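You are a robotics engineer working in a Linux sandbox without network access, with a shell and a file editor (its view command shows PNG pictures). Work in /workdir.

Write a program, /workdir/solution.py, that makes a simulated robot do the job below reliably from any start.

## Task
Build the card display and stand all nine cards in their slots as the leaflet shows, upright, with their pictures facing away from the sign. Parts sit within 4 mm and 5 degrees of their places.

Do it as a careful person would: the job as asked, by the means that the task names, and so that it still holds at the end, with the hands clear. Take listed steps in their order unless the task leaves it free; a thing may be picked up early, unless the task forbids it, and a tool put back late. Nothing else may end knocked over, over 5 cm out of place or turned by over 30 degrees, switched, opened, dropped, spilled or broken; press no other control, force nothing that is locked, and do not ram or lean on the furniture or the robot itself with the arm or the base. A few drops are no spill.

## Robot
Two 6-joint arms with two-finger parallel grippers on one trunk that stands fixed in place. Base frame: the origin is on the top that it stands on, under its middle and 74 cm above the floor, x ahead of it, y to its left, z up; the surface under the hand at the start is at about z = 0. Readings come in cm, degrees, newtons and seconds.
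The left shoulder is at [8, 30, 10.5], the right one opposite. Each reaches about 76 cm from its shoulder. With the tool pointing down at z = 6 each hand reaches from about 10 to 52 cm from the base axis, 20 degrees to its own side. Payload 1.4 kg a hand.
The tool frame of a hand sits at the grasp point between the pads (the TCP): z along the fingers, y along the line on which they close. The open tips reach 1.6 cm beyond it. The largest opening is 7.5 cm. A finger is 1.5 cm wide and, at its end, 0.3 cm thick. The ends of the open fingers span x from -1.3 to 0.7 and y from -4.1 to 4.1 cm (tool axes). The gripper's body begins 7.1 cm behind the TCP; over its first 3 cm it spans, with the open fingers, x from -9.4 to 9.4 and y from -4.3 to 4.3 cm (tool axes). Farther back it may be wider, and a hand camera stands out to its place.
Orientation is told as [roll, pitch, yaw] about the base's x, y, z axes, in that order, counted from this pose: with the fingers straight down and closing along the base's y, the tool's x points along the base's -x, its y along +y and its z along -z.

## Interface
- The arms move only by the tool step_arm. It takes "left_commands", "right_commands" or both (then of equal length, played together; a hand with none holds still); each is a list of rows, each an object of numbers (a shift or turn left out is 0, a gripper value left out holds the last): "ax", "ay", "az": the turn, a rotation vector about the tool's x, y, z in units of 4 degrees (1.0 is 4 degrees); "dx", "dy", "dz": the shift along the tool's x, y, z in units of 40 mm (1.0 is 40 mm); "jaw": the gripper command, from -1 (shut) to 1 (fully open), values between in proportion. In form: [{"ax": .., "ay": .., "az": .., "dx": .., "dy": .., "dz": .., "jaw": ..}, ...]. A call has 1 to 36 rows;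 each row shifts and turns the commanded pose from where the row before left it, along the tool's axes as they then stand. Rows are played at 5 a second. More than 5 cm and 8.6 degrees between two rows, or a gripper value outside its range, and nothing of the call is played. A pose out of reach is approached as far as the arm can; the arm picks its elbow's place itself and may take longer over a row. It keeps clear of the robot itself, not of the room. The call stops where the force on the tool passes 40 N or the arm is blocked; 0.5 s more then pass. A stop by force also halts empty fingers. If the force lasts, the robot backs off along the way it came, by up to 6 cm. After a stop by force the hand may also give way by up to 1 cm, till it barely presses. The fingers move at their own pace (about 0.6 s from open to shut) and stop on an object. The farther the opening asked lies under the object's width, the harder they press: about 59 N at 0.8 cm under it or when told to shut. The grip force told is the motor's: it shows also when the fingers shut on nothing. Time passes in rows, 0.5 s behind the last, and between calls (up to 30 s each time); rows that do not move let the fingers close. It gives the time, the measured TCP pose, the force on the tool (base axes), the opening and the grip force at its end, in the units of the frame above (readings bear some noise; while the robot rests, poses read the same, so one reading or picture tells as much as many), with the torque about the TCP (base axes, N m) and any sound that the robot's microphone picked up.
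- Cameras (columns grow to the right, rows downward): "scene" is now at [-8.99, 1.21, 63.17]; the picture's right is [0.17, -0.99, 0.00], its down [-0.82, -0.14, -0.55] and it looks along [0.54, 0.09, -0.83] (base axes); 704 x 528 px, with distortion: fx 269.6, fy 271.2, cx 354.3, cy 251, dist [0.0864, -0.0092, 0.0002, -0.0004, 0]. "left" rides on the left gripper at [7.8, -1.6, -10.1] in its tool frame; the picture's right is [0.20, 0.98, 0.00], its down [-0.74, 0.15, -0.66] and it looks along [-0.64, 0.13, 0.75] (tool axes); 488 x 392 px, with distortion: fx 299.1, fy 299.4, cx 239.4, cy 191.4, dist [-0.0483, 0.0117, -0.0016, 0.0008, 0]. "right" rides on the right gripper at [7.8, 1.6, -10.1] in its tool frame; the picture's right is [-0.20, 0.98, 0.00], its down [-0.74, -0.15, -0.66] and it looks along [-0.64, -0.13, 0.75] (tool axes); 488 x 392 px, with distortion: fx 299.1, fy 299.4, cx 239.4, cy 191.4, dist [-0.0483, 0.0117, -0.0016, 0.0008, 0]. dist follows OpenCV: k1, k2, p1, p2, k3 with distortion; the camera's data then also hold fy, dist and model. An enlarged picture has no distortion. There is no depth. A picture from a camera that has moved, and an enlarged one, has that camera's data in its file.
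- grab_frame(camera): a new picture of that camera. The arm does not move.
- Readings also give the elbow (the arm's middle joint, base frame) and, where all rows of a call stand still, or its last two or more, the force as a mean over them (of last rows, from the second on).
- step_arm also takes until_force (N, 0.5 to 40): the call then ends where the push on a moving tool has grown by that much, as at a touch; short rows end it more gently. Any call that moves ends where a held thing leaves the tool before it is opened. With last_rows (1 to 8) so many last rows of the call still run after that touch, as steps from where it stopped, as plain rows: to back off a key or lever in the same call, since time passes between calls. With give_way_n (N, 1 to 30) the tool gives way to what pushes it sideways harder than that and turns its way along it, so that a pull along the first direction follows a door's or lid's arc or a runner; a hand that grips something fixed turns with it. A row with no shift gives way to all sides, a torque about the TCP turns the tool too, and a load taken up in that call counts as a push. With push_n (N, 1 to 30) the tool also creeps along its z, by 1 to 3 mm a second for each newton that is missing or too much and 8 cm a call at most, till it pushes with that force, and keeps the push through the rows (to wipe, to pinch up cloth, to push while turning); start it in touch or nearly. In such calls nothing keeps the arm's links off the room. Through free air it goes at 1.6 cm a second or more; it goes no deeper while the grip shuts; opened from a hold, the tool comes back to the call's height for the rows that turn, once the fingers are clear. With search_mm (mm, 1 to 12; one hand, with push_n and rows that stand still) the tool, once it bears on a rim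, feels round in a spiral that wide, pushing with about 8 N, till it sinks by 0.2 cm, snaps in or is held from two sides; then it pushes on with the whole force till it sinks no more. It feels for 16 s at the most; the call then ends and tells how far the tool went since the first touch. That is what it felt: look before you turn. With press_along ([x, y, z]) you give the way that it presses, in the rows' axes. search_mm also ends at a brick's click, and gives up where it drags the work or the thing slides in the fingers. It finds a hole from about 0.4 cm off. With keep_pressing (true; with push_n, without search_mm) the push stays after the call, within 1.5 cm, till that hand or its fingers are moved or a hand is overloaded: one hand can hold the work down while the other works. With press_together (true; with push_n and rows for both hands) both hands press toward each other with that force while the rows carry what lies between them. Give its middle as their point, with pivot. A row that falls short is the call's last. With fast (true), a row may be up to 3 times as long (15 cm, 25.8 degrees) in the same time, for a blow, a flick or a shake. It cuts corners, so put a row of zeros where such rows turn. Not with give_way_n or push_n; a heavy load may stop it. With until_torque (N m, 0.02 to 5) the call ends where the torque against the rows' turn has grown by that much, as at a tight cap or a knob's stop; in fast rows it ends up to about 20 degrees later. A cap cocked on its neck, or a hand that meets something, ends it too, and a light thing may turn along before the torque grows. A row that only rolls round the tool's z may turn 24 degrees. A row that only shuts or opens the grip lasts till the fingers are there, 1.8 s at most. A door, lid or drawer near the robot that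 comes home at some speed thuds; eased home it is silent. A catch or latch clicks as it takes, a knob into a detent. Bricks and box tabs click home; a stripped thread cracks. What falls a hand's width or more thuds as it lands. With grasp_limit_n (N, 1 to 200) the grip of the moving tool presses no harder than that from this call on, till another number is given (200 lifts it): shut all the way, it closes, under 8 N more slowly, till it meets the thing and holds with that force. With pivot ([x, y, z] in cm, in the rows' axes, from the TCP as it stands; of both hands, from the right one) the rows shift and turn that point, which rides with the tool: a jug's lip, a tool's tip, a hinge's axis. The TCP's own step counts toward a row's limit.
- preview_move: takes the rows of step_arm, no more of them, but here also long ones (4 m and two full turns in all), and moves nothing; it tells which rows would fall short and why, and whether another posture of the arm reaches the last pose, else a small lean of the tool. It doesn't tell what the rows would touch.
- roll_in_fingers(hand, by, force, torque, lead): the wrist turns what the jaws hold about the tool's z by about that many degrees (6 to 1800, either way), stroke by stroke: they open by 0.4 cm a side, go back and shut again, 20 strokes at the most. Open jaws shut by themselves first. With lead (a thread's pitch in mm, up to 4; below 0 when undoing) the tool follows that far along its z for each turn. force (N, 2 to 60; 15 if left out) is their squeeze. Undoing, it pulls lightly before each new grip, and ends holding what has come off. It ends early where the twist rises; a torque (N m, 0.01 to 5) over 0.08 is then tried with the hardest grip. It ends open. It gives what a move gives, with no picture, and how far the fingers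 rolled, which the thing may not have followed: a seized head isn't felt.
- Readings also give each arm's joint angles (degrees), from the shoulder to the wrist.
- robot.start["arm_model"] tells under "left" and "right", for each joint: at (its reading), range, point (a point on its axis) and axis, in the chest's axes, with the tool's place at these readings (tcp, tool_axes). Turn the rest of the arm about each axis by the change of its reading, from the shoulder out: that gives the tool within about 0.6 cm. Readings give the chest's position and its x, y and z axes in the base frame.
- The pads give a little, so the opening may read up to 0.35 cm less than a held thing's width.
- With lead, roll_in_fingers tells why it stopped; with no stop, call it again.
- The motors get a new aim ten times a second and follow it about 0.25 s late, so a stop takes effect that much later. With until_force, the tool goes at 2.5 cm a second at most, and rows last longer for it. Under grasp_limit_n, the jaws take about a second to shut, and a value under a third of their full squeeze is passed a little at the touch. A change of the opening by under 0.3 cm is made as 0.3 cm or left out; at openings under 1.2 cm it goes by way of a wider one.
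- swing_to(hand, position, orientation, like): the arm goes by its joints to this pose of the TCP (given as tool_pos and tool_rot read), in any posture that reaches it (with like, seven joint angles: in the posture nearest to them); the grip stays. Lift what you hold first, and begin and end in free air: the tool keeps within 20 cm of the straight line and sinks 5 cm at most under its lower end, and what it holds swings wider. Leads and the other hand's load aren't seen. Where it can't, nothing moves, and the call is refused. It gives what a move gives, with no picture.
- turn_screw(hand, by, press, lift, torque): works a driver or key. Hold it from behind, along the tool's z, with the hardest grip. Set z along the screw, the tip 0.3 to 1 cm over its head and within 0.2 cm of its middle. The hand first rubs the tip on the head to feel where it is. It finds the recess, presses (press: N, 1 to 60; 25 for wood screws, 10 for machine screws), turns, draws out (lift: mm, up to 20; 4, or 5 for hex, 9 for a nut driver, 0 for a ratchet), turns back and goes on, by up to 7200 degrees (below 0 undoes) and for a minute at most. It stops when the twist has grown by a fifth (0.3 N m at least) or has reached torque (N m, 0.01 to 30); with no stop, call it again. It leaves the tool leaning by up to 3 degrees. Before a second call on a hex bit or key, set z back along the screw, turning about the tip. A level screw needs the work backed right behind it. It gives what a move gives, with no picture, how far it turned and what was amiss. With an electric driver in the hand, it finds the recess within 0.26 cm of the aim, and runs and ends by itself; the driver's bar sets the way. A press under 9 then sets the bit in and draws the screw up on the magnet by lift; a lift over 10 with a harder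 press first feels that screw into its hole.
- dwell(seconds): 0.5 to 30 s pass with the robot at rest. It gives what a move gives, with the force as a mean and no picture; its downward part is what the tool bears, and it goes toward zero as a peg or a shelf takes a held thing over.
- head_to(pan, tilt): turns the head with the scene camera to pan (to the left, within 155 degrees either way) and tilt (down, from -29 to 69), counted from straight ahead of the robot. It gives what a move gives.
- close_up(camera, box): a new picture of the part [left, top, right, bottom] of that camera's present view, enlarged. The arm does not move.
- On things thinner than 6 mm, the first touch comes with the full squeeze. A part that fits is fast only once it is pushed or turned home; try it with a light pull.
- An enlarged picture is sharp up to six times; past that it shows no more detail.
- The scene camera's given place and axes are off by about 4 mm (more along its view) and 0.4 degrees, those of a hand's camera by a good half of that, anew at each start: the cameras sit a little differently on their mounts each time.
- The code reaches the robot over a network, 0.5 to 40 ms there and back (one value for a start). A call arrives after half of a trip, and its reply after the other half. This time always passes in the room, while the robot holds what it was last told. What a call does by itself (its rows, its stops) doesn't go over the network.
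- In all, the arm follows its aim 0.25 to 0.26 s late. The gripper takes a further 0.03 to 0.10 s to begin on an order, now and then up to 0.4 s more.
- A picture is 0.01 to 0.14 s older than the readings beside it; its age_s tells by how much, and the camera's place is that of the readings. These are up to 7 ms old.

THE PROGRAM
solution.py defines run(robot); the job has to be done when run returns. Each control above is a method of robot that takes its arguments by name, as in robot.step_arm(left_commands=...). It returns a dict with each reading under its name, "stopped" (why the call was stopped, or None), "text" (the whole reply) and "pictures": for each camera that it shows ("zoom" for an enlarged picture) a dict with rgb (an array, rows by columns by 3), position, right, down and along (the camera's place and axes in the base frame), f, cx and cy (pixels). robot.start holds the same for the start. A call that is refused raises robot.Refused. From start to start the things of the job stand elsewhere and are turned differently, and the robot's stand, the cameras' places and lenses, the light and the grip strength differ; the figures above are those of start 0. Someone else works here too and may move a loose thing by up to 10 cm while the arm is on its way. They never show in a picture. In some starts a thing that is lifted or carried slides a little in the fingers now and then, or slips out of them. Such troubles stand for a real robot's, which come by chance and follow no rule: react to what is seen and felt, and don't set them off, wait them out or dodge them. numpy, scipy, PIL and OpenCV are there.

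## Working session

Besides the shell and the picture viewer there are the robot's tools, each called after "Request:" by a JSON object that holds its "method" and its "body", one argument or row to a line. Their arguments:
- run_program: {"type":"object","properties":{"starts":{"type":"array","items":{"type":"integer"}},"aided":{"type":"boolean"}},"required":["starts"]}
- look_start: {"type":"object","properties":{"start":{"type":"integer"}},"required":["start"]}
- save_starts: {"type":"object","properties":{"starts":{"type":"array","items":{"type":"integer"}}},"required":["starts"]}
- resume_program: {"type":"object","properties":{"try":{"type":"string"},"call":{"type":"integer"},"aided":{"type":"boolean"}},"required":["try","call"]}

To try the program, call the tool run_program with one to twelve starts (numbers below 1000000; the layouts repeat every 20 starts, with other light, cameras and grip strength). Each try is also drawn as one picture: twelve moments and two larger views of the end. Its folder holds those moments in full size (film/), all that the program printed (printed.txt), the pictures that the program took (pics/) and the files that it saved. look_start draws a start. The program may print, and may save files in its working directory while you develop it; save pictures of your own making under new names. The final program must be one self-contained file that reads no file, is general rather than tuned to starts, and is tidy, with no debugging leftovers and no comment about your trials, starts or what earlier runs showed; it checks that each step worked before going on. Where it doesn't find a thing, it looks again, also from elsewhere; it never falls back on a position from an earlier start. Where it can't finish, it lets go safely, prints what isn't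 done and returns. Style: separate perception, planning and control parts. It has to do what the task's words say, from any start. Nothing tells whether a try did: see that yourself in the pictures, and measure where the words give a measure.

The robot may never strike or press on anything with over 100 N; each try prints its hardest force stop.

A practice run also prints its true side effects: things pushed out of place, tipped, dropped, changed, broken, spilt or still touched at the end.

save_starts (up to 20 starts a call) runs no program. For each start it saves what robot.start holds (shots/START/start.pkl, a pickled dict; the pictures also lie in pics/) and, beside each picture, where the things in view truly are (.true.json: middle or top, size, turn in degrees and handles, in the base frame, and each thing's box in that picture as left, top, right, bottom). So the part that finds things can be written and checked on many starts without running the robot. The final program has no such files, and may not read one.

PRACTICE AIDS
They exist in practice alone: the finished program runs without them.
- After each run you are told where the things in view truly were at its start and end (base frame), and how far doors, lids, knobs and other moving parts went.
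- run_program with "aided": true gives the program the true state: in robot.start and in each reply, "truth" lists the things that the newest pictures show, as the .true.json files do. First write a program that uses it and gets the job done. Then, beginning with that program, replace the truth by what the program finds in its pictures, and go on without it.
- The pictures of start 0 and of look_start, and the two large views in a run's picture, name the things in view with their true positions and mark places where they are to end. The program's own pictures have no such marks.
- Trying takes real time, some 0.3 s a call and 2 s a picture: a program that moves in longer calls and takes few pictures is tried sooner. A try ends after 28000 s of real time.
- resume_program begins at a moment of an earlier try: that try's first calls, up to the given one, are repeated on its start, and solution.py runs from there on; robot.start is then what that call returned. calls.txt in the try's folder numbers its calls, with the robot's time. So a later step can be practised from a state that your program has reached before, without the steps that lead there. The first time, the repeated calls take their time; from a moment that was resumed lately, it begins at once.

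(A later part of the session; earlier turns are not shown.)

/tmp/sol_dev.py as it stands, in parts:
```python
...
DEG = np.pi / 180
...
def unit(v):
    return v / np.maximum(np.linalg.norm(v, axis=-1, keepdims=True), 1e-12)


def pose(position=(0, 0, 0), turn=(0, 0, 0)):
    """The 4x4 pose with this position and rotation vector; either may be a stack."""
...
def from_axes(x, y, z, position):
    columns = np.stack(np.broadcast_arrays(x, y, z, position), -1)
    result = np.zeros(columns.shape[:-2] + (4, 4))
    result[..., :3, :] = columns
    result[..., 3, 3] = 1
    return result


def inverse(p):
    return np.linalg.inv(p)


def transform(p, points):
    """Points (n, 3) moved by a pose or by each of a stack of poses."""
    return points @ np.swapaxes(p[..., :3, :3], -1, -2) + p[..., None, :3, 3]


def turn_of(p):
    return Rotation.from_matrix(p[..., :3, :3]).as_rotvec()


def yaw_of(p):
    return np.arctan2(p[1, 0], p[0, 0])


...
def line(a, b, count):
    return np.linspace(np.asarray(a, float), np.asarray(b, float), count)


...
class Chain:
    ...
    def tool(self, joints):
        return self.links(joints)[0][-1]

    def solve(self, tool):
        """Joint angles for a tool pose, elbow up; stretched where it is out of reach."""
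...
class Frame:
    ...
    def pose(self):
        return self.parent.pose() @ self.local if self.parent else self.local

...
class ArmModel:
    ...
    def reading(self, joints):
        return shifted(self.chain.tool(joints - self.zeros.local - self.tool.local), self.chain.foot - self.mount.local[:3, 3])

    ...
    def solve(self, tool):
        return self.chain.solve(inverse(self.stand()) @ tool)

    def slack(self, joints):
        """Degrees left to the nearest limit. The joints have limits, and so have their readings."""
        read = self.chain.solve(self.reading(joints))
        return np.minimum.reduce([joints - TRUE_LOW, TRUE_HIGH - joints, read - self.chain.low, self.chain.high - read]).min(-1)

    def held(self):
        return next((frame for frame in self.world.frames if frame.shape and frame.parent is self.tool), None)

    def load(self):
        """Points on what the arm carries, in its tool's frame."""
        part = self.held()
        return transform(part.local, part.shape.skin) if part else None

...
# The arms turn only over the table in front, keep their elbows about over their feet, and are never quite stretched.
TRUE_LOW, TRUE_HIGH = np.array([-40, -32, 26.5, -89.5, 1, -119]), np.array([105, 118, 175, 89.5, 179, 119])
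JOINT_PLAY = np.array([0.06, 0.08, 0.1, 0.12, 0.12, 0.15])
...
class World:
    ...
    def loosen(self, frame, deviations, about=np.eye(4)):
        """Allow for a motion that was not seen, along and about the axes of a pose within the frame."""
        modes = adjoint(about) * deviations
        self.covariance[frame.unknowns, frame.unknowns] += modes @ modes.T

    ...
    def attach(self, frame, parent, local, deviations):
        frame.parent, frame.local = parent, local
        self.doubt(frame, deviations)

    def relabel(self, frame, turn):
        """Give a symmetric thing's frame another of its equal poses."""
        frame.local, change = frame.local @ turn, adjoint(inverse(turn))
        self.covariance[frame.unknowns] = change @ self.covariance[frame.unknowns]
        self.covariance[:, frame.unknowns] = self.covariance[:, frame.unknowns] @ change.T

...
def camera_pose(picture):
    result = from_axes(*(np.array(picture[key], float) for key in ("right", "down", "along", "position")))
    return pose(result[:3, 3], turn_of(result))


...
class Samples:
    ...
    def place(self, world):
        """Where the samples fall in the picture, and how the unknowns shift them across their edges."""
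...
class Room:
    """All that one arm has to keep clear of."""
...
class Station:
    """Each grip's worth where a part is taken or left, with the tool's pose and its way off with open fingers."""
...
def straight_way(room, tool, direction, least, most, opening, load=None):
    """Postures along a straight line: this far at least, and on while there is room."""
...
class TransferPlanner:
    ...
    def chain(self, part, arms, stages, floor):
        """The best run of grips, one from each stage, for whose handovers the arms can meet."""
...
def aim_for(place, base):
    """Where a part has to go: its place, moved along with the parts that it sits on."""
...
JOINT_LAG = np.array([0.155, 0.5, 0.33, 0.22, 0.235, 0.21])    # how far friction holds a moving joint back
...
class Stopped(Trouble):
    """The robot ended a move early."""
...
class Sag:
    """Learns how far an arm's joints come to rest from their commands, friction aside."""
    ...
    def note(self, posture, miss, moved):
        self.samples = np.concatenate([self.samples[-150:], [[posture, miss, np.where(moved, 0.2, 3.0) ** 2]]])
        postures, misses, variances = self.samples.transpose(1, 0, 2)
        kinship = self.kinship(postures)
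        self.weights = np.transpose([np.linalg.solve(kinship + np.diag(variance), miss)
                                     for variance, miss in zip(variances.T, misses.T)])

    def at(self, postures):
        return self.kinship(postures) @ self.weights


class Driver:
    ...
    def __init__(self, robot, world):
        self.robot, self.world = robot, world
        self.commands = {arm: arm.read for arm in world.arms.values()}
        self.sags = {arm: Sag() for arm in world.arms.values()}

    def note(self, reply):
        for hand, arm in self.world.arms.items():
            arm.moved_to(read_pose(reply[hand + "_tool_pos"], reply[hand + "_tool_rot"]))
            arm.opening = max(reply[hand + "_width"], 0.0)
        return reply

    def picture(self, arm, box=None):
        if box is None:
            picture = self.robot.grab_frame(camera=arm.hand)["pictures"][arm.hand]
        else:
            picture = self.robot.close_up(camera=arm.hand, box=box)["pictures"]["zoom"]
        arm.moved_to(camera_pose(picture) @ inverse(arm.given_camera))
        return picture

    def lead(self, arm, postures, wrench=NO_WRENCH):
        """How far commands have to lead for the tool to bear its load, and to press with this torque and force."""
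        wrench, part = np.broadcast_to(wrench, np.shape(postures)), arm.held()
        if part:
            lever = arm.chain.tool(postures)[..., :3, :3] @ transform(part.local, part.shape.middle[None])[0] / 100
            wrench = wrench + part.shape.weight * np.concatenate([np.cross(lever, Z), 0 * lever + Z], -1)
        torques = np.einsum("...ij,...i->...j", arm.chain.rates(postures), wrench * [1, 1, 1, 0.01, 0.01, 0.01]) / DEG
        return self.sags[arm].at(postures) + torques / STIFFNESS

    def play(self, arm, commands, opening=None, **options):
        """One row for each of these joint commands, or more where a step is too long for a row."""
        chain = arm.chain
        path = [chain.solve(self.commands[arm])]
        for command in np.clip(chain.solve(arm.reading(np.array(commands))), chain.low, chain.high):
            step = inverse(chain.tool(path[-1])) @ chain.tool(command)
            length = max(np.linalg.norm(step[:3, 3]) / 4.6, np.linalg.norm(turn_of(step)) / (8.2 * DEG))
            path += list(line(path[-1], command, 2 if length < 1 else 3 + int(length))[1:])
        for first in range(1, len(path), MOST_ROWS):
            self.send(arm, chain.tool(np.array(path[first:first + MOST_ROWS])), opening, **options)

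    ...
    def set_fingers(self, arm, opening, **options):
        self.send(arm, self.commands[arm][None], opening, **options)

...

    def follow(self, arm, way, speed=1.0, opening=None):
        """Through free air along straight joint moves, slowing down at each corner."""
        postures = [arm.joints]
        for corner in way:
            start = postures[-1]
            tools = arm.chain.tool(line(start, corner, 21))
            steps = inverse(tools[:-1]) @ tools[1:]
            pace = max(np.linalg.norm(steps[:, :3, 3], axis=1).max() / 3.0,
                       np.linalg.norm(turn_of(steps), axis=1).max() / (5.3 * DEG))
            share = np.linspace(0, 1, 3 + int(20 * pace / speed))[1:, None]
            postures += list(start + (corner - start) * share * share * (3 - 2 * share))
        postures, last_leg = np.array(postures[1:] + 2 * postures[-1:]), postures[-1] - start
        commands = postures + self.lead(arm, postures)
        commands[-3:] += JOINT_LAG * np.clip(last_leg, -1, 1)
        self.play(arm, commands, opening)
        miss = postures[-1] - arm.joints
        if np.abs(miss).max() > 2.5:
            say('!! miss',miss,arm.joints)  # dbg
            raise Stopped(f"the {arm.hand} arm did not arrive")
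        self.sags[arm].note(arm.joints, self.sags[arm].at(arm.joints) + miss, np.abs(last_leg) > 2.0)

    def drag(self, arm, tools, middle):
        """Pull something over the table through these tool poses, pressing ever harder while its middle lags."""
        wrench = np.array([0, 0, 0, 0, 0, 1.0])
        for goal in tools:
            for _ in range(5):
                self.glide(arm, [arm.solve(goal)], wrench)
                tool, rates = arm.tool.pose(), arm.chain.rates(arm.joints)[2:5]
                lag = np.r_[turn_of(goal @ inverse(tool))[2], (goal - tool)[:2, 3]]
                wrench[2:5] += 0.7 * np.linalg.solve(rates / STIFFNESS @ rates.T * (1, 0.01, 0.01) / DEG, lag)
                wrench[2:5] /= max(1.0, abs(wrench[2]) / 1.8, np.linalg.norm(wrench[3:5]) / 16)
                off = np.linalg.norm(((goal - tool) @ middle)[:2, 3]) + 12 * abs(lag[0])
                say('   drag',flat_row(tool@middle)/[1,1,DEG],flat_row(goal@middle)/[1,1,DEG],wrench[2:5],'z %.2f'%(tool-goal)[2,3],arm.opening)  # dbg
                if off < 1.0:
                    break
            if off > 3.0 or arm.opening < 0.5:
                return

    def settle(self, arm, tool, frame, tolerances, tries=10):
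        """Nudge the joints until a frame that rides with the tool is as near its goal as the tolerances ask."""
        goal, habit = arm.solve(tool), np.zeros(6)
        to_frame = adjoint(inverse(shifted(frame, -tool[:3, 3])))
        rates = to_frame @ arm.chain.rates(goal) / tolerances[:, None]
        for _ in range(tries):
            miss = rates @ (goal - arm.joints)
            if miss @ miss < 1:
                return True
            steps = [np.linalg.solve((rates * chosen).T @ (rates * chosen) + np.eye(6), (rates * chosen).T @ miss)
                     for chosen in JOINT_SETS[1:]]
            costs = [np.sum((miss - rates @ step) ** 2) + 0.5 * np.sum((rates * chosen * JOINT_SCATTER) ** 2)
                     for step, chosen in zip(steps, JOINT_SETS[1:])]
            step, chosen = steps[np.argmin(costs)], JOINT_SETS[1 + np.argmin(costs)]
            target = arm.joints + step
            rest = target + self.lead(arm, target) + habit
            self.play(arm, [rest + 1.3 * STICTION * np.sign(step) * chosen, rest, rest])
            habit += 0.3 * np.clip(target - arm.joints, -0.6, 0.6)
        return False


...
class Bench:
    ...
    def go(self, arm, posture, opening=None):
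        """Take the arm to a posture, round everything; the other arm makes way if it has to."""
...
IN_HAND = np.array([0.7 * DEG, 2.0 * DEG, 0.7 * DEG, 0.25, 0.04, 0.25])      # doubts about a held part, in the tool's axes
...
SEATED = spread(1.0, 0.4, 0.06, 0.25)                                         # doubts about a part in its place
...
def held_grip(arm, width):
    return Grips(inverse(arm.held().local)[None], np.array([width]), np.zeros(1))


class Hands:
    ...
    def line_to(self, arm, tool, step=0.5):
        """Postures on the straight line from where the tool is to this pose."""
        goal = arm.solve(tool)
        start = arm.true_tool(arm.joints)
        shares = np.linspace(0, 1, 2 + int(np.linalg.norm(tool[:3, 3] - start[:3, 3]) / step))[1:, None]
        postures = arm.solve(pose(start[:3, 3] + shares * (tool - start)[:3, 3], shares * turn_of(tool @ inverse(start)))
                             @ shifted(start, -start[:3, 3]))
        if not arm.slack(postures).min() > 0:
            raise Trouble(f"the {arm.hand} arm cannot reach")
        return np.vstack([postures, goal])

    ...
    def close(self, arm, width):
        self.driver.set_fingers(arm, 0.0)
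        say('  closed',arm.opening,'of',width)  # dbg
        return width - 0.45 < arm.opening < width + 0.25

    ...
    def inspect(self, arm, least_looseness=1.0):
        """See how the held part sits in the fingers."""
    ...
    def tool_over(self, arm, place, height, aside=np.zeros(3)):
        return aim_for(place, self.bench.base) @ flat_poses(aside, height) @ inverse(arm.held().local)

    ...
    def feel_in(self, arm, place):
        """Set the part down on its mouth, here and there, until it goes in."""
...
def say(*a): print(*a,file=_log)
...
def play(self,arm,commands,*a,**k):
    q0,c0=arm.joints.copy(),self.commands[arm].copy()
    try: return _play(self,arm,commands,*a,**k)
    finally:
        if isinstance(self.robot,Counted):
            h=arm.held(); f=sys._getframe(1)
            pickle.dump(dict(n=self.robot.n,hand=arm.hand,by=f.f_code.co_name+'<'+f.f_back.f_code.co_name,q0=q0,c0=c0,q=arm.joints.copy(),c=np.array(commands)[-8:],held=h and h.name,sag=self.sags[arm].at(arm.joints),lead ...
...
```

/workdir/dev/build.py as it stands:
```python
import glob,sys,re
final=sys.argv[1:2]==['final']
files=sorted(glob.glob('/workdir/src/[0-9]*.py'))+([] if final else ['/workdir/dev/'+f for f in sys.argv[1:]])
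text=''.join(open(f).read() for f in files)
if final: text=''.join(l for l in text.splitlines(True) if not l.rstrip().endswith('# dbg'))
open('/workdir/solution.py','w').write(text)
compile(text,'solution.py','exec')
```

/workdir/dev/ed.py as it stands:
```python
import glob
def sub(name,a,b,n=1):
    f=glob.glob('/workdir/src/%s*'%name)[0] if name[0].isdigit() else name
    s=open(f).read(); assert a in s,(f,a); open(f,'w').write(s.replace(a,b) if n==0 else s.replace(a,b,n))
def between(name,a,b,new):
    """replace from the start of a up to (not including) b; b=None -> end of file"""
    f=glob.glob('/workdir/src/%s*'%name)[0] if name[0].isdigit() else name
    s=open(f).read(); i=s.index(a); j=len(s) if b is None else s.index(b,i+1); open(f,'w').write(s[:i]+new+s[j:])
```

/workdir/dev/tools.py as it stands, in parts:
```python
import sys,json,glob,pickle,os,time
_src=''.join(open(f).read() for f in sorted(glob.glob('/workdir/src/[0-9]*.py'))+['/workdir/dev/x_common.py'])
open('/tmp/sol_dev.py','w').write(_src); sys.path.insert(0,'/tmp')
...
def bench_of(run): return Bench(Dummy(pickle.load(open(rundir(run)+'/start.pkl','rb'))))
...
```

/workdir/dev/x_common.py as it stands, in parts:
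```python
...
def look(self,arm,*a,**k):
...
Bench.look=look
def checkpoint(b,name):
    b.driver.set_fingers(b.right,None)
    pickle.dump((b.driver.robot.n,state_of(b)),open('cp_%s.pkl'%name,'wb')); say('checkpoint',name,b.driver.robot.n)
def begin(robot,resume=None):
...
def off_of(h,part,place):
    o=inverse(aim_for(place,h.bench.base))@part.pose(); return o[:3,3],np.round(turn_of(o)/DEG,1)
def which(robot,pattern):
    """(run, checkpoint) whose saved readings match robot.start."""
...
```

```bash
cd /workdir/dev; cat > /tmp/e1.py <<'EOF'
import sys; sys.path.insert(0,'/workdir/dev')
from ed import *
between('60','    def picture(self','    def lead(','''    def wait(self, seconds):
        self.note(self.robot.dwell(seconds=seconds))

    def picture(self, arm, box=None):
        """A picture, taken when the arm is at rest where it was last read."""
        for _ in range(4):
            if box is None:
                picture = self.robot.grab_frame(camera=arm.hand)["pictures"][arm.hand]
            else:
                picture = self.robot.close_up(camera=arm.hand, box=box)["pictures"]["zoom"]
            shift, turn = size_of(inverse(arm.read @ arm.given_camera) @ camera_pose(picture))
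            if shift < 0.35 and turn < 0.4 * DEG:
                break
            say('!! not at rest',shift,turn/DEG)  # dbg
            self.wait(1.0)
        return picture

''')
sub('10','def yaw_of(p):','''def size_of(p):
    """How far a motion shifts and how far it turns."""
    return np.linalg.norm(p[..., :3, 3], axis=-1), np.linalg.norm(turn_of(p), axis=-1)


def yaw_of(p):''')
sub('60','''        self.sags = {arm: Sag() for arm in world.arms.values()}
''','''        self.sags = {arm: Sag() for arm in world.arms.values()}
        self.habits = {arm: np.eye(4) for arm in world.arms.values()}      # what else it takes to arrive, hereabouts
''')
sub('60','''chain.solve(arm.reading(np.array(commands))), chain.low, chain.high):
            step = inverse(chain.tool(path[-1])) @ chain.tool(command)
            length = max(np.linalg.norm(step[:3, 3]) / 4.6, np.linalg.norm(turn_of(step)) / (8.2 * DEG))
''','''chain.solve(arm.reading(np.array(commands)) @ self.habits[arm]), chain.low, chain.high):
            shift, turn = size_of(inverse(chain.tool(path[-1])) @ chain.tool(command))
            length = max(shift / 4.6, turn / (8.2 * DEG))
''')
between('60','    def follow(','    def drag(','''    def follow(self, arm, way, speed=1.0, opening=None):
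        """Through free air along straight joint moves, slowing down at each corner."""
        postures, self.habits[arm] = [arm.joints], np.eye(4)
        for corner in way:
            start = postures[-1]
            tools = arm.chain.tool(line(start, corner, 21))
            shifts, turns = size_of(inverse(tools[:-1]) @ tools[1:])
            pace = max(shifts.max() / 3.0, turns.max() / (5.3 * DEG))
            share = np.linspace(0, 1, 3 + int(20 * pace / speed))[1:, None]
            postures += list(start + (corner - start) * share * share * (3 - 2 * share))
        postures, last_leg = np.array(postures[1:] + 2 * postures[-1:]), postures[-1] - start
        commands = postures + self.lead(arm, postures)
        commands[-3:] += JOINT_LAG * np.clip(last_leg, -1, 1)
        self.play(arm, commands, opening)
        miss = postures[-1] - arm.joints
        shift, turn = size_of(inverse(arm.chain.tool(arm.joints)) @ arm.chain.tool(postures[-1]))
        if shift > 1.8 or turn > 3.5 * DEG:
            say('!! miss',miss,arm.joints,shift,turn/DEG)  # dbg
            raise Stopped(f"the {arm.hand} arm did not arrive")
        self.sags[arm].note(arm.joints, self.sags[arm].at(arm.joints) + np.clip(miss, -0.7, 0.7), np.abs(last_leg) > 2.0)
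        self.make_up_for(arm, miss, 0.0)

    def make_up_for(self, arm, miss, share):
        """Add a miss to the commands from now on, but only this share of what friction may account for."""
        by_friction = np.clip(miss, -0.6, 0.6)
        here, there = arm.chain.tool(arm.joints + np.outer((0, 1), share * by_friction + 0.8 * (miss - by_friction)))
        self.habits[arm] = self.habits[arm] @ inverse(here) @ there

''')
sub('60','goal, habit = arm.solve(tool), np.zeros(6)','goal = arm.solve(tool)')
sub('60','self.lead(arm, target) + habit','self.lead(arm, target)')
sub('60','            habit += 0.3 * np.clip(target - arm.joints, -0.6, 0.6)\n','            self.make_up_for(arm, target - arm.joints, 0.3)\n')
between('40','    def slack(self','    def held(','''    def slack(self, joints):
        """Degrees left to the nearest limit. The joints have limits, and so have their readings."""
        both = np.stack([joints, self.chain.solve(self.reading(joints))])
        low, high = np.array([TRUE_LOW, self.chain.low]), np.array([TRUE_HIGH, self.chain.high])
        both = np.moveaxis(both, 0, -2)
        left = np.minimum(both - low, high - both)
        bends = both[..., 2] * DEG - self.chain.forearm_rise
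        left[..., 2] = np.minimum(left[..., 2], 65 * (np.cos(LEAST_BENDS) - np.cos(bends)))
        return left.min((-2, -1))

''')
sub('40','''TRUE_LOW, TRUE_HIGH =''','''LEAST_BENDS = np.array([12.7, 9.0]) * DEG      # of the elbow, truly and as read; near there slack is a matter of reach
TRUE_LOW, TRUE_HIGH =''')
EOF
python3 /tmp/e1.py; python3 - <<'EOF'
import sys; sys.path.insert(0,'/workdir/dev')
from tools import *
b=bench_of('037_start12'); a=b.right
print(a.chain.forearm_rise/DEG,a.chain.low,a.chain.high)
for j3 in (22,26.5,28,30,33,36,40,45,50,60): print(j3,a.slack(np.array([10,40,j3,40,90,0.])),end=' | ')
EOF
```

```text
13.748639630443073 [-147.4   -87.4    17.75  -87.4     2.6  -117.4 ] [172.4 117.4 174.4  87.4 177.4 117.4]
22 -4.5 | 26.5 0.0 | 28 0.4101161292903599 | 30 1.0069366963896549 | 33 2.044467856623826 | 36 3.2501969770369668 | 40 5.113699753136443 | 45 7.841274396143278 | 50 10.991758656318414 | 60 18.462511560603698 | 
```

```bash
cd /workdir/dev; grep checkpoint ../runs/037_start12/log.txt | tr '\n' ' ' | sed 's/checkpoint //g'; cat > x_b.py <<'EOF'


def run(robot):
    import traceback
    b=begin(robot,which(robot,'037*')); j=b.job; h=j.hands; w=b.world; d=b.driver
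    try:
        arm=b.right; part=arm.held(); place=[p for p in j.places if p.kind==part.name][0]
        station = Station(Room(w, arm, other_arm=False), part.shape, aim_for(place, b.base), place.depth, held_grip(arm, part.width))
        w.relabel(part, inverse(station.tools[0] @ part.local) @ aim_for(place, b.base))
        way = straight_way(Room(w, arm, other_arm=False), h.tool_over(arm, place, 1.65), Z, 0, 3, part.width, arm.load())
        b.go(arm, way[-1]); h.inspect(arm)
        say('in',h.feel_in(arm,place))
        grip=inverse(part.local); grip=pose(grip[:3,3]*(1,0,1))@from_axes(unit(grip[:3,0]*(1,0,1)),unit(grip[:3,1]*(0,1,0)),unit(grip[:3,2]*(1,0,1)),np.zeros(3))
        def truth():
            t=[t for t in LAST.get('truth',{}).get('things',[]) if t['name'].startswith(part.name.split()[0])] if isinstance(LAST.get('truth'),dict) else [t for t in LAST.get('truth',[]) if t['name'].startswith(part.name.split()[0])]
            return [(x['centre'],x['tilt']) for x in t]
        for off in (None,0,0.05,0.1,0.15,-0.05,-0.1,-0.15,0.0):
            if off is not None:
                aim=aim_for(place,b.base); tool=aim@pose((0,off,0))@grip
                ok=d.settle(arm,tool,tool,np.array([0.4*DEG,1.5*DEG,0.5*DEG,0.3,0.025,0.3]),14)
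                o=inverse(aim)@arm.tool.pose()@inverse(grip)
                say('OFF',off,ok,'pad y %.3f'%(inverse(aim)@arm.tool.pose())[1,3],'turn',turn_of(o)/DEG)
                h.close(arm,0.24)
                w.attach(part,arm.tool,inverse(grip),np.zeros(6)); w.loosen(part,IN_HAND,inverse(part.local))
                h.inspect(arm)
            say(' held',*off_of(h,part,place),'pad y %.3f'%(inverse(aim_for(place,b.base))@arm.tool.pose())[1,3])
            w.attach(part,b.base,inverse(b.base.pose())@aim_for(place,b.base),SEATED)
            d.set_fingers(arm,2.4); t0=LAST['clock']
            for dt in (0,0.5,1,2,4,8,16,30):
                if dt: d.wait(dt)
                w.loosen(part,np.array([2*DEG,0.3*DEG,0.2*DEG,0.02,0.02,0.02]))
                v,f=b.look(arm)
                say('   t %.1f'%(LAST['clock']-t0),*off_of(h,part,place),b.matches.get(part),truth())
    except Exception: say(traceback.format_exc()); print(traceback.format_exc()[-300:])
EOF
python3 build.py x_common.py x_b.py
```

```text
get_to_know56 56 set_base167 167 take179 179 fill205 205 take213 213 hand_over229 229 fill249 249 take264 264 fill281 281 take322 322 fill340 340 take427 427 fill448 448 take457 457 fill484 484 take495 495 fill524 524 take545 545 hand_over562 562 hand_over577 577 fill603 603 take618 618 fill649 649 take657 657 hand_over670 670 fill696 696 take711 711 fill746 746 take754 754 hand_over773 773 fill800 800 take808 808 hand_over824 824 fill846 846 take854 854 hand_over869 869 fill955 955 take972 972 fill1002 1002 take1014 1014 fill1036 1036 take1048 1048 fill1119 1119 
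```

Request:
{"method": "resume_program", "body": {
  "try": "037_start12",
  "call": 711,
  "aided": true
}}

```text
start 12: the program ran to its end; ended at 2049 s after 248 calls; force stops 0; side effects: none; picture: runs/038_start12/film.png
truly, at the start (base frame, cm): display base middle [46.7, -8.4, 2.5], turned 138.0 degrees; stepped side middle [23.1, 22.0, 6.2], turned 137.0 degrees; sign post middle [11.2, 8.7, 10.5], turned 137.0 degrees; stepped side middle [20.1, 24.8, 6.2], turned 137.0 degrees; sign post middle [11.3, 15.0, 10.5], turned 137.0 degrees; display sign middle [62.1, -22.9, 2.8], turned -136.0 degrees; card shelf middle [75.5, -36.7, 1.3], turned -136.0 degrees; red tree card middle [25.5, 15.0, 5.0], turned 137.0 degrees; blue star card middle [30.1, 7.0, 5.0], turned 137.0 degrees; yellow bauble card middle [18.1, 7.1, 5.0], turned 137.0 degrees; card shelf middle [70.9, -32.0, 1.3], turned -136.0 degrees; green heart card middle [37.5, 14.9, 5.0], turned 137.0 degrees; pink snowman card middle [29.2, 18.9, 5.0], turned 137.0 degrees; purple wreath card middle [33.8, 10.9, 5.0], turned 137.0 degrees; card shelf middle [66.3, -27.2, 1.3], turned -136.0 degrees; orange gift card middle [26.4, 3.0, 5.0], turned 137.0 degrees
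truly, at the end (base frame, cm): display base middle [40.0, -13.8, 2.5], turned 54.0 degrees; stepped side middle [48.4, -5.1, 6.3], turned 54.0 degrees; sign post middle [38.8, -2.5, 12.2], turned 38.0 degrees; stepped side middle [34.4, -24.6, 6.3], turned 54.0 degrees; sign post middle [28.9, -16.3, 12.2], turned 81.0 degrees; display sign middle [33.8, -9.3, 21.9], turned 54.0 degrees; card shelf middle [37.7, -12.2, 10.8], turned -125.0 degrees; red tree card middle [40.9, -23.3, 8.7], turned 54.0 degrees; blue star card middle [44.7, -17.3, 8.6], turned 54.0 degrees; yellow bauble card middle [49.7, -11.9, 8.6], turned 54.0 degrees; card shelf middle [41.5, -14.8, 7.8], turned -126.0 degrees; green heart card middle [37.4, 14.9, 5.0], turned 137.0 degrees; pink snowman card middle [29.2, 18.9, 5.0], turned 137.0 degrees; purple wreath card middle [33.8, 10.9, 5.0], turned 137.0 degrees; card shelf middle [45.1, -17.5, 4.8], turned -126.0 degrees; orange gift card middle [26.4, 3.0, 5.0], turned 137.0 degrees
```

```bash
cd /workdir; grep -v '^  \[' runs/038_start12/log.txt | sed 's/  */ /g; s/\[ /[/g' | cut -c1-130 | sed -n '1,120p'
```

```text
resume (np.float64(0.019629999999996022), ('037_start12', 'take711'))
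 in hand red card 0.9228009399440553 [0. -0. 0.04] [-0. -0.16 0. ]
 doubt 7.57
 doubt 1.58
 doubt 1.27
 lined up red card 0 False aim [0. 0.] [0.02 -0.12 1.69] [-0.1 -0.4 0.3]
 sink 0.0 [-0.11 -0.01 1.17] [0.1 -0.3 0.1] [1.15 1.18]
 sink 0.0 [-0.08 -0.03 1.15] [0. -0.5 -0. ] [1.12 1.18]
 sink 4.0 [-0.1 0.04 1.1 ] [-0.1 -0.5 -0. ] [1.07 1.13]
 lined up red card 1 True aim [0.02 0. ] [0.11 -0.07 1.65] [-0.8 0. 0.6]
 sink 0.0 [0.1 -0.07 1.14] [-0.8 -0.1 0.5] [1.14 1.15]
 sink 0.0 [0.11 -0.07 0.59] [-0.9 -0.1 0.6] [0.59 0.59]
 sink 0.0 [0.12 -0.04 0.07] [-0.9 -0.2 0.6] [0.06 0.08]
 sink 0.0 [0.14 -0.07 -0.05] [-1. -0.3 0.4] [-0.06 -0.03]
 sink 4.0 [0.04 -0.07 -0.12] [-0.9 -0.2 0.4] [-0.13 -0.11]
 in hand red card 0.8726538576577839 [-0. 0. 0.] [-0.01 -0.02 -0. ]
 doubt 1.04
 doubt 0.39
 seen [0.02 -0.14 0.01] [-1.1 -0.3 0.3] [-0.01 0.03]
in True
 held [0.02 -0.14 0.01] [-1.1 -0.3 0.3] pad y 0.036
 t 0.0 [-0. -0.02 -0. ] [1.2 -0. 0.1] 0.6202640533447266 [([40.9, -23.4, 8.7], 0)]
 t 1.3 [-0.01 -0.04 -0.01] [1.1 0. 0.1] 0.6641775692095522 [([40.9, -23.4, 8.7], 0)]
 t 3.0 [-0.01 -0.05 -0.01] [1. 0. 0.2] 0.7612821020063807 [([40.9, -23.4, 8.7], 0)]
 t 5.7 [-0.01 -0.06 -0.01] [0.9 0. 0.2] 0.7640957881192691 [([40.9, -23.4, 8.7], 0)]
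 t 10.4 [-0.01 -0.07 -0.01] [0.8 0. 0.2] 0.795827540217853 [([40.9, -23.4, 8.7], 0)]
 t 19.2 [-0.01 -0.07 -0.01] [0.7 0.1 0.3] 0.7954611358095388 [([40.9, -23.4, 8.7], 0)]
 t 35.8 [-0.02 -0.08 -0.01] [0.6 0.1 0.3] 0.8087324490312671 [([40.9, -23.4, 8.7], 0)]
 t 66.6 [-0.02 -0.08 -0.01] [0.6 0.1 0.3] 0.808613160594565 [([40.9, -23.4, 8.7], 0)]
OFF 0 False pad y 0.023 turn [-0.48 -0.16 0.22]
 closed 0.15 of 0.24
 in hand red card 0.8061148709542042 [0.07 -0. 0.04] [0.14 -0.15 0. ]
 held [-0.05 -0.09 -0.23] [-0.6 -0.3 0.1] pad y -0.012
 t 0.0 [-0. -0.02 -0.01] [0.9 0.1 -0. ] 0.6854669871877451 [([40.9, -23.4, 8.7], 0)]
 t 1.2 [-0. -0.04 -0.01] [0.9 0.1 -0. ] 0.7147806492008146 [([40.9, -23.4, 8.7], 0)]
 t 2.9 [-0.01 -0.05 -0.01] [0.8 0.2 -0.1] 0.7763092019518868 [([40.9, -23.4, 8.7], 0)]
 t 5.6 [-0.01 -0.05 -0.01] [0.7 0.2 -0.1] 0.7980385774471721 [([40.9, -23.4, 8.7], 0)]
 t 10.2 [-0.01 -0.06 -0.01] [0.7 0.2 -0.1] 0.789500780770036 [([40.9, -23.4, 8.7], 0)]
 t 18.9 [-0.01 -0.06 -0.01] [0.7 0.2 -0.1] 0.7921247027936529 [([40.9, -23.4, 8.7], 0)]
 t 35.6 [-0.01 -0.07 -0.01] [0.5 0.2 -0.1] 0.7930256714586352 [([40.9, -23.4, 8.7], 0)]
 t 66.3 [-0.01 -0.07 -0.01] [0.5 0.2 -0.1] 0.8035384441008333 [([40.9, -23.4, 8.7], 0)]
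OFF 0.05 True pad y 0.034 turn [-0.19 -0.54 0.05]
 closed 0.15 of 0.24
 in hand red card 0.8381748387688085 [0.05 -0.01 -0.05] [0.15 0.22 -0.01]
 held [-0.02 -0.02 -0.02] [-0.3 -0.3 0. ] pad y 0.024
 t 0.0 [-0. -0.01 -0.02] [0.9 0.1 -0.1] 0.7813351603805042 [([40.9, -23.4, 8.7], 0)]
 t 1.2 [-0. -0.02 -0.01] [0.4 0.1 -0.1] 0.7783667542895333 [([40.8, -23.3, 8.7], 0)]
 t 2.9 [-0. -0.03 -0.01] [0.4 0.2 -0.1] 0.790976200501124 [([40.8, -23.3, 8.7], 0)]
 t 5.6 [-0. -0.03 -0.01] [0.4 0.2 -0.1] 0.7993382841348649 [([40.8, -23.3, 8.7], 0)]
 t 10.3 [-0. -0.03 -0.01] [0.4 0.2 -0.1] 0.7878542453050613 [([40.8, -23.3, 8.7], 0)]
 t 18.9 [-0. -0.04 -0.01] [0.4 0.2 -0.1] 0.7704454084237417 [([40.8, -23.3, 8.7], 0)]
 t 35.6 [-0. -0.04 -0.01] [0.3 0.2 -0.1] 0.7873975853125255 [([40.8, -23.3, 8.7], 0)]
 t 66.4 [-0. -0.04 -0.01] [0.2 0.2 -0.1] 0.7786114335060119 [([40.8, -23.3, 8.7], 0)]
OFF 0.1 True pad y 0.088 turn [-0.21 -0.52 0.11]
 closed 0.15 of 0.24
 in hand red card 0.8467105208216487 [0.07 -0.01 -0.06] [0.11 0.21 0.01]
 held [0.01 0.02 0.07] [-0.3 -0.3 0. ] pad y 0.063
 t 0.0 [-0. -0.02 0.01] [0.5 0.1 -0.1] 0.7985635101795197 [([40.8, -23.3, 8.7], 0)]
 t 1.2 [-0. -0.02 0.01] [0.3 0.2 -0.1] 0.8011006653308869 [([40.8, -23.3, 8.7], 0)]
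 t 2.9 [-0. -0.02 0.01] [0.3 0.2 -0.1] 0.795943855245908 [([40.8, -23.3, 8.7], 0)]
 t 5.6 [-0. -0.03 0.01] [0.3 0.2 -0.1] 0.7955273240804672 [([40.8, -23.3, 8.7], 0)]
 t 10.3 [-0. -0.03 0.01] [0.3 0.2 -0.1] 0.8053197974960009 [([40.8, -23.3, 8.7], 0)]
 t 19.0 [-0. -0.03 0.01] [0.2 0.2 -0.2] 0.8178491999705633 [([40.8, -23.3, 8.7], 0)]
 t 35.7 [-0. -0.03 0.01] [0.1 0.2 -0.2] 0.8265546351671219 [([40.8, -23.3, 8.7], 0)]
 t 66.4 [-0. -0.03 0. ] [0.2 0.2 -0.2] 0.8002107799053192 [([40.8, -23.3, 8.7], 0)]
OFF 0.15 True pad y 0.141 turn [-0.02 -0.63 0.11]
 closed 0.15 of 0.24
 in hand red card 0.8075187755258459 [0.07 -0.01 -0.06] [0.2 0.37 0.01]
 held [0. 0.08 0.01] [-0.2 -0.2 -0.1] pad y 0.113
 t 0.0 [0. -0. 0.24] [0.5 0. -0. ] 0.17182913789200405 [([41.1, -23.5, 8.6], 6)]
 t 1.2 [0. -0. 0.25] [0.7 -0.1 0. ] 0.1961085693467231 [([41.1, -23.5, 8.6], 6)]
 t 2.9 [0. -0. 0.26] [1. -0.2 -0. ] 0.2196518574205656 [([41.1, -23.5, 8.6], 6)]
 t 5.6 [0. -0. 0.27] [1.1 -0.3 0. ] 0.19562172004953027 [([41.1, -23.5, 8.6], 6)]
 t 10.3 [0. -0. 0.27] [1. -0.3 -0. ] 0.22038885466163122 [([41.1, -23.5, 8.6], 6)]
 t 19.0 [0. 0. 0.28] [1.1 -0.4 -0. ] 0.2272688233642839 [([41.1, -23.5, 8.6], 6)]
 t 35.8 [0. 0. 0.28] [1. -0.4 -0. ] 0.2357732051658252 [([41.1, -23.5, 8.6], 6)]
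 t 66.5 [0. 0. 0.28] [0.7 -0.4 -0. ] 0.22196963665977357 [([41.1, -23.5, 8.6], 6)]
OFF -0.05 False pad y -0.067 turn [-0.5 -0.38 0.24]
 closed 0.15 of 0.24
 in hand red card 0.7963616817786887 [-0.13 -0. -0.04] [0.16 0.06 0.17]
 held [-0.14 -0.09 -0.08] [-0.5 -0.4 0.1] pad y -0.022
 t 0.0 [0. 0.01 0.01] [-1. 0.1 0. ] 0.24805141801480204 [([40.5, -23.1, 8.6], 6)]
 t 1.2 [0. 0.01 0.01] [-1.7 0.1 0. ] 0.2821326751451371 [([40.5, -23.1, 8.6], 6)]
 t 3.0 [0. 0.01 0. ] [-1.9 0.1 0. ] 0.2943003812520686 [([40.5, -23.1, 8.6], 6)]
 t 5.7 [0. 0.02 0.01] [-1.9 0.1 0. ] 0.26935035345476055 [([40.5, -23.1, 8.6], 6)]
 t 10.4 [0. 0.02 0.01] [-2. 0.1 0.1] 0.26615161281394756 [([40.5, -23.1, 8.6], 6)]
 t 19.1 [0. 0.02 0.01] [-2. 0.2 0.1] 0.29242745177599333 [([40.5, -23.1, 8.6], 6)]
 t 35.8 [0. 0.02 0.01] [-4. 0.2 0.1] 0.379196163553458 [([40.5, -23.1, 8.6], 6)]
 t 66.5 [0. 0.01 0.02] [-4.9 0.2 0. ] 0.40374045372009276 [([40.5, -23.1, 8.6], 6)]
OFF -0.1 False pad y -0.061 turn [-0.09 -0.86 0.13]
 closed 0.15 of 0.24
 in hand red card 0.8420007335288184 [0.02 -0. -0.01] [0.18 0.01 0.07]
 held [-0.05 -0.08 -0.17] [-0.2 -0.9 0. ] pad y -0.052
 t 0.0 [-0. -0.02 -0. ] [0.2 0.1 0. ] 0.7375179419914881 [([40.8, -23.3, 8.7], 0)]
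 t 1.2 [-0.01 -0.03 -0. ] [0.7 0.2 0.1] 0.785015839045165 [([40.8, -23.3, 8.7], 0)]
 t 2.9 [-0.01 -0.05 -0. ] [0.6 0.2 0.1] 0.796973144421812 [([40.8, -23.3, 8.7], 0)]
 t 5.6 [-0.01 -0.05 0. ] [0.5 0.2 0.1] 0.7926276037927533 [([40.8, -23.3, 8.7], 0)]
 t 10.3 [-0.01 -0.06 0. ] [0.5 0.2 0.1] 0.7867055475711823 [([40.8, -23.3, 8.7], 0)]
 t 19.0 [-0.01 -0.06 0. ] [0.4 0.2 0.1] 0.7887258609135945 [([40.8, -23.3, 8.7], 0)]
 t 35.7 [-0.01 -0.06 0. ] [0.2 0.2 0.1] 0.8181747148434321 [([40.8, -23.3, 8.7], 0)]
 t 66.4 [-0.01 -0.06 0.01] [0.1 0.2 0.1] 0.8146462579568227 [([40.8, -23.3, 8.7], 0)]
OFF -0.15 True pad y -0.150 turn [-0.27 -0.97 0.12]
 closed 0.15 of 0.24
 in hand red card 0.8467267615426528 [-0.15 -0. -0.15] [0.12 0.53 0.11]
 held [-0.02 -0.12 0.15] [-0.2 -0.4 0. ] pad y -0.095
 t 0.0 [-0. -0.03 -0.01] [0.9 0.2 -0.1] 0.6910007273564573 [([40.9, -23.4, 8.7], 0)]
 t 1.2 [-0. -0.04 -0.02] [0.8 0.3 -0.1] 0.7039077252149581 [([40.9, -23.4, 8.7], 0)]
 t 2.9 [-0. -0.05 -0.02] [0.7 0.4 -0.1] 0.7222791284322738 [([40.9, -23.4, 8.7], 0)]
 t 5.6 [-0.01 -0.06 -0.02] [0.6 0.4 -0.1] 0.7554227749506632 [([40.9, -23.4, 8.7], 0)]
 t 10.3 [-0.01 -0.06 -0.02] [0.5 0.4 -0.1] 0.7735953976710638 [([40.9, -23.4, 8.7], 0)]
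 t 19.0 [-0.01 -0.07 -0.02] [0.5 0.4 -0.1] 0.7832014217972756 [([40.9, -23.4, 8.7], 0)]
 t 35.6 [-0.01 -0.08 -0.02] [0.5 0.4 -0.1] 0.7596576184034347 [([40.9, -23.4, 8.7], 0)]
 t 66.3 [-0.01 -0.08 -0.02] [0.5 0.5 -0.1] 0.7640921771526337 [([40.9, -23.4, 8.7], 0)]
OFF 0.0 True pad y -0.011 turn [0.01 -0.72 -0.08]
 closed 0.15 of 0.24
 in hand red card 0.7913020164950898 [0.05 -0. 0.04] [0.17 -0.17 0.07]
 held [0.05 -0.03 -0.14] [-0. -0.9 -0.3] pad y -0.022
 t 0.0 [-0. -0.01 -0.02] [0.2 0.1 -0. ] 0.6984236255043843 [([40.8, -23.3, 8.7], 0)]
 t 1.2 [0. -0.01 -0.03] [0.4 0.2 -0.1] 0.6911467049942642 [([40.9, -23.3, 8.7], 0)]
 t 2.9 [0. -0.02 -0.03] [0.4 0.3 -0.2] 0.7396025774908848 [([40.9, -23.3, 8.7], 0)]
```

```bash
cd /workdir/dev; python3 - <<'EOF'
s=open('x_b.py').read()
i=s.index('        for off in (None'); j=s.index('    except Exception')
s=s[:i]+'''        w.attach(part,b.base,inverse(b.base.pose())@aim_for(place,b.base),SEATED)
        d.set_fingers(arm,2.6); b.look(arm)
        aim=aim_for(place,b.base)
        def state():
            t=truth()
            if not t: return '?'
            y=transform(inverse(aim),np.array([t[0][0]]))[0,1]
            return '0' if t[0][1]==0 else '%+d'%(t[0][1]*np.sign(y))
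        rnd=np.random.default_rng(1)
        for rep in range(3):
          for off in (0,0.08,-0.08,0.14,-0.14,0.2,-0.2,0.03,-0.03):
            for proto in 'ABC':
                tool=aim@pose((0,off-0.03,0))@grip
                ok=d.settle(arm,tool,tool,np.array([0.5*DEG,1.5*DEG,0.8*DEG,0.3,0.035,0.3]),6)
                o=inverse(aim)@arm.tool.pose()@inverse(grip); y0=(inverse(aim)@arm.tool.pose())[1,3]; s0=state()
                d.set_fingers(arm,0.0,grasp_limit_n=200 if proto!='C' else 2); w1=arm.opening; s1=state()
                if proto=='B': d.set_fingers(arm,0.0,grasp_limit_n=2)
                w2=arm.opening; y1=(inverse(aim)@arm.tool.pose())[1,3]
                d.set_fingers(arm,2.6); d.wait(0.5)
                say(proto,'y %.2f %.2f'%(y0,y1),'tilt %.1f yaw %.1f'%tuple((turn_of(o)/DEG)[[0,2]]),'w',w1,w2,s0,s1,'->',state())
'''+s[j:]
open('x_b.py','w').write(s)
EOF
python3 build.py x_common.py x_b.py
```

```text
(no output)
```

Request:
{"method": "resume_program", "body": {
  "try": "037_start12",
  "call": 711,
  "aided": true
}}

```text
start 12: the program ran to its end; ended at 1904 s after 507 calls; force stops 0; side effects: none; picture: runs/039_start12/film.png
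truly, at the start (base frame, cm): display base middle [46.7, -8.4, 2.5], turned 138.0 degrees; stepped side middle [23.1, 22.0, 6.2], turned 137.0 degrees; sign post middle [11.2, 8.7, 10.5], turned 137.0 degrees; stepped side middle [20.1, 24.8, 6.2], turned 137.0 degrees; sign post middle [11.3, 15.0, 10.5], turned 137.0 degrees; display sign middle [62.1, -22.9, 2.8], turned -136.0 degrees; card shelf middle [75.5, -36.7, 1.3], turned -136.0 degrees; red tree card middle [25.5, 15.0, 5.0], turned 137.0 degrees; blue star card middle [30.1, 7.0, 5.0], turned 137.0 degrees; yellow bauble card middle [18.1, 7.1, 5.0], turned 137.0 degrees; card shelf middle [70.9, -32.0, 1.3], turned -136.0 degrees; green heart card middle [37.5, 14.9, 5.0], turned 137.0 degrees; pink snowman card middle [29.2, 18.9, 5.0], turned 137.0 degrees; purple wreath card middle [33.8, 10.9, 5.0], turned 137.0 degrees; card shelf middle [66.3, -27.2, 1.3], turned -136.0 degrees; orange gift card middle [26.4, 3.0, 5.0], turned 137.0 degrees
truly, at the end (base frame, cm): display base middle [40.0, -13.8, 2.5], turned 54.0 degrees; stepped side middle [48.4, -5.0, 6.3], turned 54.0 degrees; sign post middle [38.8, -2.5, 12.2], turned 38.0 degrees; stepped side middle [34.4, -24.6, 6.3], turned 54.0 degrees; sign post middle [28.9, -16.3, 12.2], turned 81.0 degrees; display sign middle [33.8, -9.3, 21.9], turned 54.0 degrees; card shelf middle [37.7, -12.2, 10.8], turned -126.0 degrees; red tree card middle [40.6, -23.0, 8.6], turned 54.0 degrees; blue star card middle [45.1, -17.5, 8.7], turned 54.0 degrees; yellow bauble card middle [49.4, -11.5, 8.7], turned 55.0 degrees; card shelf middle [41.4, -14.8, 7.8], turned -126.0 degrees; green heart card middle [37.4, 14.9, 5.0], turned 137.0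 degrees; pink snowman card middle [29.2, 18.9, 5.0], turned 137.0 degrees; purple wreath card middle [33.8, 10.9, 5.0], turned 137.0 degrees; card shelf middle [45.2, -17.4, 4.8], turned -126.0 degrees; orange gift card middle [26.4, 3.0, 5.0], turned 137.0 degrees
```

```bash
cd /workdir; grep -E '^[ABC] ' runs/039_start12/log.txt | sort -k1,1 -k3,3g; tail -3 runs/039_start12/log.txt
```

```text
A y -0.24 -0.10 tilt -0.4 yaw 0.1 w 0.15 0.15 +2 0 -> -6
A y -0.24 -0.11 tilt -0.4 yaw 0.1 w 0.15 0.15 0 0 -> +6
A y -0.18 -0.09 tilt 0.1 yaw -0.1 w 0.15 0.15 0 0 -> +6
A y -0.16 -0.11 tilt -0.2 yaw 0.1 w 0.15 0.15 0 0 -> +6
A y -0.15 -0.09 tilt -0.3 yaw 0.3 w 0.15 0.15 0 +1 -> +6
A y -0.13 -0.07 tilt -0.3 yaw -0.2 w 0.15 0.15 +3 0 -> +6
A y -0.12 -0.11 tilt 0.2 yaw -0.3 w 0.15 0.15 +2 0 -> 0
A y -0.11 -0.09 tilt 0.4 yaw 0.0 w 0.15 0.15 0 0 -> +1
A y -0.08 -0.07 tilt -0.1 yaw 0.0 w 0.15 0.15 0 0 -> 0
A y -0.07 -0.07 tilt -0.0 yaw -0.0 w 0.15 0.15 +1 0 -> 0
A y -0.05 -0.05 tilt 0.2 yaw -0.1 w 0.15 0.15 +6 0 -> +6
A y -0.04 -0.04 tilt 0.2 yaw -0.0 w 0.15 0.15 0 0 -> 0
A y -0.04 -0.05 tilt -0.1 yaw 0.1 w 0.15 0.15 0 0 -> 0
A y -0.03 -0.03 tilt -0.5 yaw 0.2 w 0.15 0.15 +3 +1 -> +6
A y -0.02 0.01 tilt -0.0 yaw -0.4 w 0.15 0.15 0 0 -> 0
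A y -0.01 0.02 tilt 0.0 yaw 0.2 w 0.15 0.15 0 0 -> 0
A y -0.00 -0.04 tilt 0.1 yaw -0.0 w 0.15 0.15 0 0 -> +2
A y 0.00 0.00 tilt 0.2 yaw 0.2 w 0.15 0.15 0 0 -> +6
A y 0.03 0.04 tilt 0.1 yaw 0.0 w 0.15 0.15 +2 0 -> 0
A y 0.04 0.02 tilt 0.1 yaw -0.3 w 0.15 0.15 +6 0 -> 0
A y 0.05 0.03 tilt 0.2 yaw 0.2 w 0.15 0.15 0 0 -> 0
A y 0.06 0.06 tilt -0.1 yaw 0.3 w 0.15 0.15 0 0 -> 0
A y 0.08 0.09 tilt 0.2 yaw 0.3 w 0.15 0.15 0 0 -> 0
A y 0.11 0.08 tilt 0.3 yaw -0.1 w 0.15 0.15 0 0 -> 0
A y 0.16 0.12 tilt 0.3 yaw 0.1 w 0.15 0.15 +6 0 -> 0
A y 0.18 0.10 tilt 0.1 yaw -0.4 w 0.15 0.15 0 0 -> 0
A y 0.18 0.15 tilt 0.6 yaw -0.1 w 0.15 0.15 0 0 -> 0
B y -0.25 -0.22 tilt 0.3 yaw 0.1 w 0.15 0.22 +6 0 -> 0
B y -0.23 -0.08 tilt -0.2 yaw 0.1 w 0.15 0.22 -6 0 -> +6
B y -0.23 -0.09 tilt -0.3 yaw -0.1 w 0.15 0.22 +6 0 -> +6
B y -0.18 -0.14 tilt -0.1 yaw 0.3 w 0.15 0.22 +6 0 -> 0
B y -0.17 -0.14 tilt -0.2 yaw 0.1 w 0.15 0.22 +6 0 -> 0
B y -0.15 -0.12 tilt -0.3 yaw 0.3 w 0.15 0.22 0 0 -> 0
B y -0.13 -0.08 tilt -0.2 yaw -0.1 w 0.15 0.22 +6 0 -> 0
B y -0.13 -0.12 tilt 0.3 yaw -0.1 w 0.15 0.22 +1 0 -> 0
B y -0.11 -0.11 tilt -0.0 yaw -0.1 w 0.15 0.22 0 0 -> -3
B y -0.06 -0.06 tilt -0.1 yaw 0.0 w 0.15 0.22 0 0 -> 0
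B y -0.04 -0.03 tilt 0.2 yaw -0.1 w 0.15 0.22 +6 0 -> +6
B y -0.04 -0.05 tilt 0.6 yaw -0.6 w 0.15 0.22 0 0 -> 0
B y -0.04 -0.07 tilt 0.4 yaw -0.3 w 0.15 0.22 0 0 -> 0
B y -0.03 -0.03 tilt -0.4 yaw 0.2 w 0.15 0.22 +6 +1 -> +6
B y -0.00 -0.02 tilt 0.1 yaw -0.0 w 0.15 0.22 +2 0 -> +5
B y -0.00 -0.03 tilt -0.1 yaw -0.4 w 0.15 0.22 0 0 -> 0
B y 0.02 -0.06 tilt 0.3 yaw 0.2 w 0.15 0.22 +6 0 -> +6
B y 0.03 0.02 tilt 0.1 yaw 0.1 w 0.15 0.22 0 0 -> 0
B y 0.04 0.02 tilt 0.1 yaw 0.0 w 0.15 0.22 0 0 -> 0
B y 0.04 0.08 tilt 0.1 yaw 0.3 w 0.15 0.22 0 0 -> 0
B y 0.05 0.05 tilt 0.1 yaw -0.2 w 0.15 0.22 0 0 -> 0
B y 0.11 0.07 tilt 0.1 yaw -0.1 w 0.15 0.22 0 0 -> +6
B y 0.12 0.10 tilt 0.2 yaw -0.0 w 0.15 0.22 0 0 -> 0
B y 0.15 0.14 tilt 0.3 yaw -0.3 w 0.15 0.22 0 0 -> 0
B y 0.17 0.13 tilt 0.4 yaw 0.2 w 0.15 0.22 0 0 -> 0
B y 0.17 0.13 tilt 0.5 yaw -0.4 w 0.15 0.22 0 0 -> -6
B y 0.19 0.15 tilt 0.3 yaw 0.4 w 0.15 0.22 0 0 -> 0
C y -0.25 -0.18 tilt -0.5 yaw 0.4 w 0.22 0.22 +6 0 -> 0
C y -0.22 -0.08 tilt 0.3 yaw -0.3 w 0.22 0.22 0 0 -> 0
C y -0.20 -0.09 tilt -0.3 yaw 0.1 w 0.22 0.22 +6 0 -> 0
C y -0.18 -0.08 tilt -0.2 yaw 0.2 w 0.22 0.22 0 0 -> 0
C y -0.17 -0.15 tilt -0.0 yaw -0.0 w 0.22 0.22 0 0 -> +6
C y -0.17 -0.15 tilt 0.2 yaw 0.1 w 0.22 0.22 0 0 -> 0
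C y -0.11 -0.09 tilt 0.2 yaw -0.3 w 0.22 0.22 0 0 -> 0
C y -0.11 -0.09 tilt 0.3 yaw -0.4 w 0.22 0.22 -3 0 -> 0
C y -0.08 -0.12 tilt -0.1 yaw -0.1 w 0.22 0.22 0 0 -> 0
C y -0.06 -0.05 tilt -0.2 yaw -0.0 w 0.22 0.22 0 0 -> 0
C y -0.06 0.05 tilt 0.2 yaw -0.0 w 0.22 0.22 +6 0 -> 0
C y -0.05 -0.06 tilt -0.1 yaw 0.1 w 0.22 0.22 0 0 -> +6
C y -0.04 -0.08 tilt -0.0 yaw -0.1 w 0.22 0.22 +5 0 -> 0
C y -0.03 -0.04 tilt -0.4 yaw 0.2 w 0.22 0.22 +6 +1 -> +6
C y -0.01 -0.02 tilt 0.2 yaw 0.1 w 0.22 0.22 0 0 -> +2
C y -0.01 -0.06 tilt 0.4 yaw -0.1 w 0.22 0.22 +6 0 -> +6
C y 0.02 -0.00 tilt 0.0 yaw -0.4 w 0.22 0.22 0 0 -> 0
C y 0.02 -0.03 tilt 0.1 yaw 0.1 w 0.22 0.22 0 0 -> 0
C y 0.03 0.03 tilt 0.1 yaw 0.0 w 0.22 0.22 0 0 -> +3
C y 0.04 0.01 tilt 0.1 yaw -0.2 w 0.22 0.22 0 0 -> +2
C y 0.06 0.06 tilt 0.1 yaw 0.1 w 0.22 0.22 0 0 -> 0
C y 0.10 0.12 tilt -0.1 yaw 0.4 w 0.22 0.22 +6 +1 -> +1
C y 0.12 0.13 tilt 0.1 yaw 0.0 w 0.22 0.22 0 0 -> 0
C y 0.12 0.16 tilt 0.2 yaw -0.1 w 0.22 0.22 0 0 -> +2
C y 0.18 0.13 tilt 0.3 yaw -0.1 w 0.22 0.22 0 0 -> 0
C y 0.21 0.12 tilt 0.0 yaw 0.5 w 0.15 0.15 -6 0 -> 0
C y 0.23 0.19 tilt 0.3 yaw -0.1 w 0.22 0.22 0 0 -> 0
A y -0.08 -0.07 tilt -0.1 yaw 0.0 w 0.15 0.15 0 0 -> 0
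B y -0.06 -0.06 tilt -0.1 yaw 0.0 w 0.15 0.22 0 0 -> 0
C y -0.05 -0.06 tilt -0.1 yaw 0.1 w 0.22 0.22 0 0 -> +6
```

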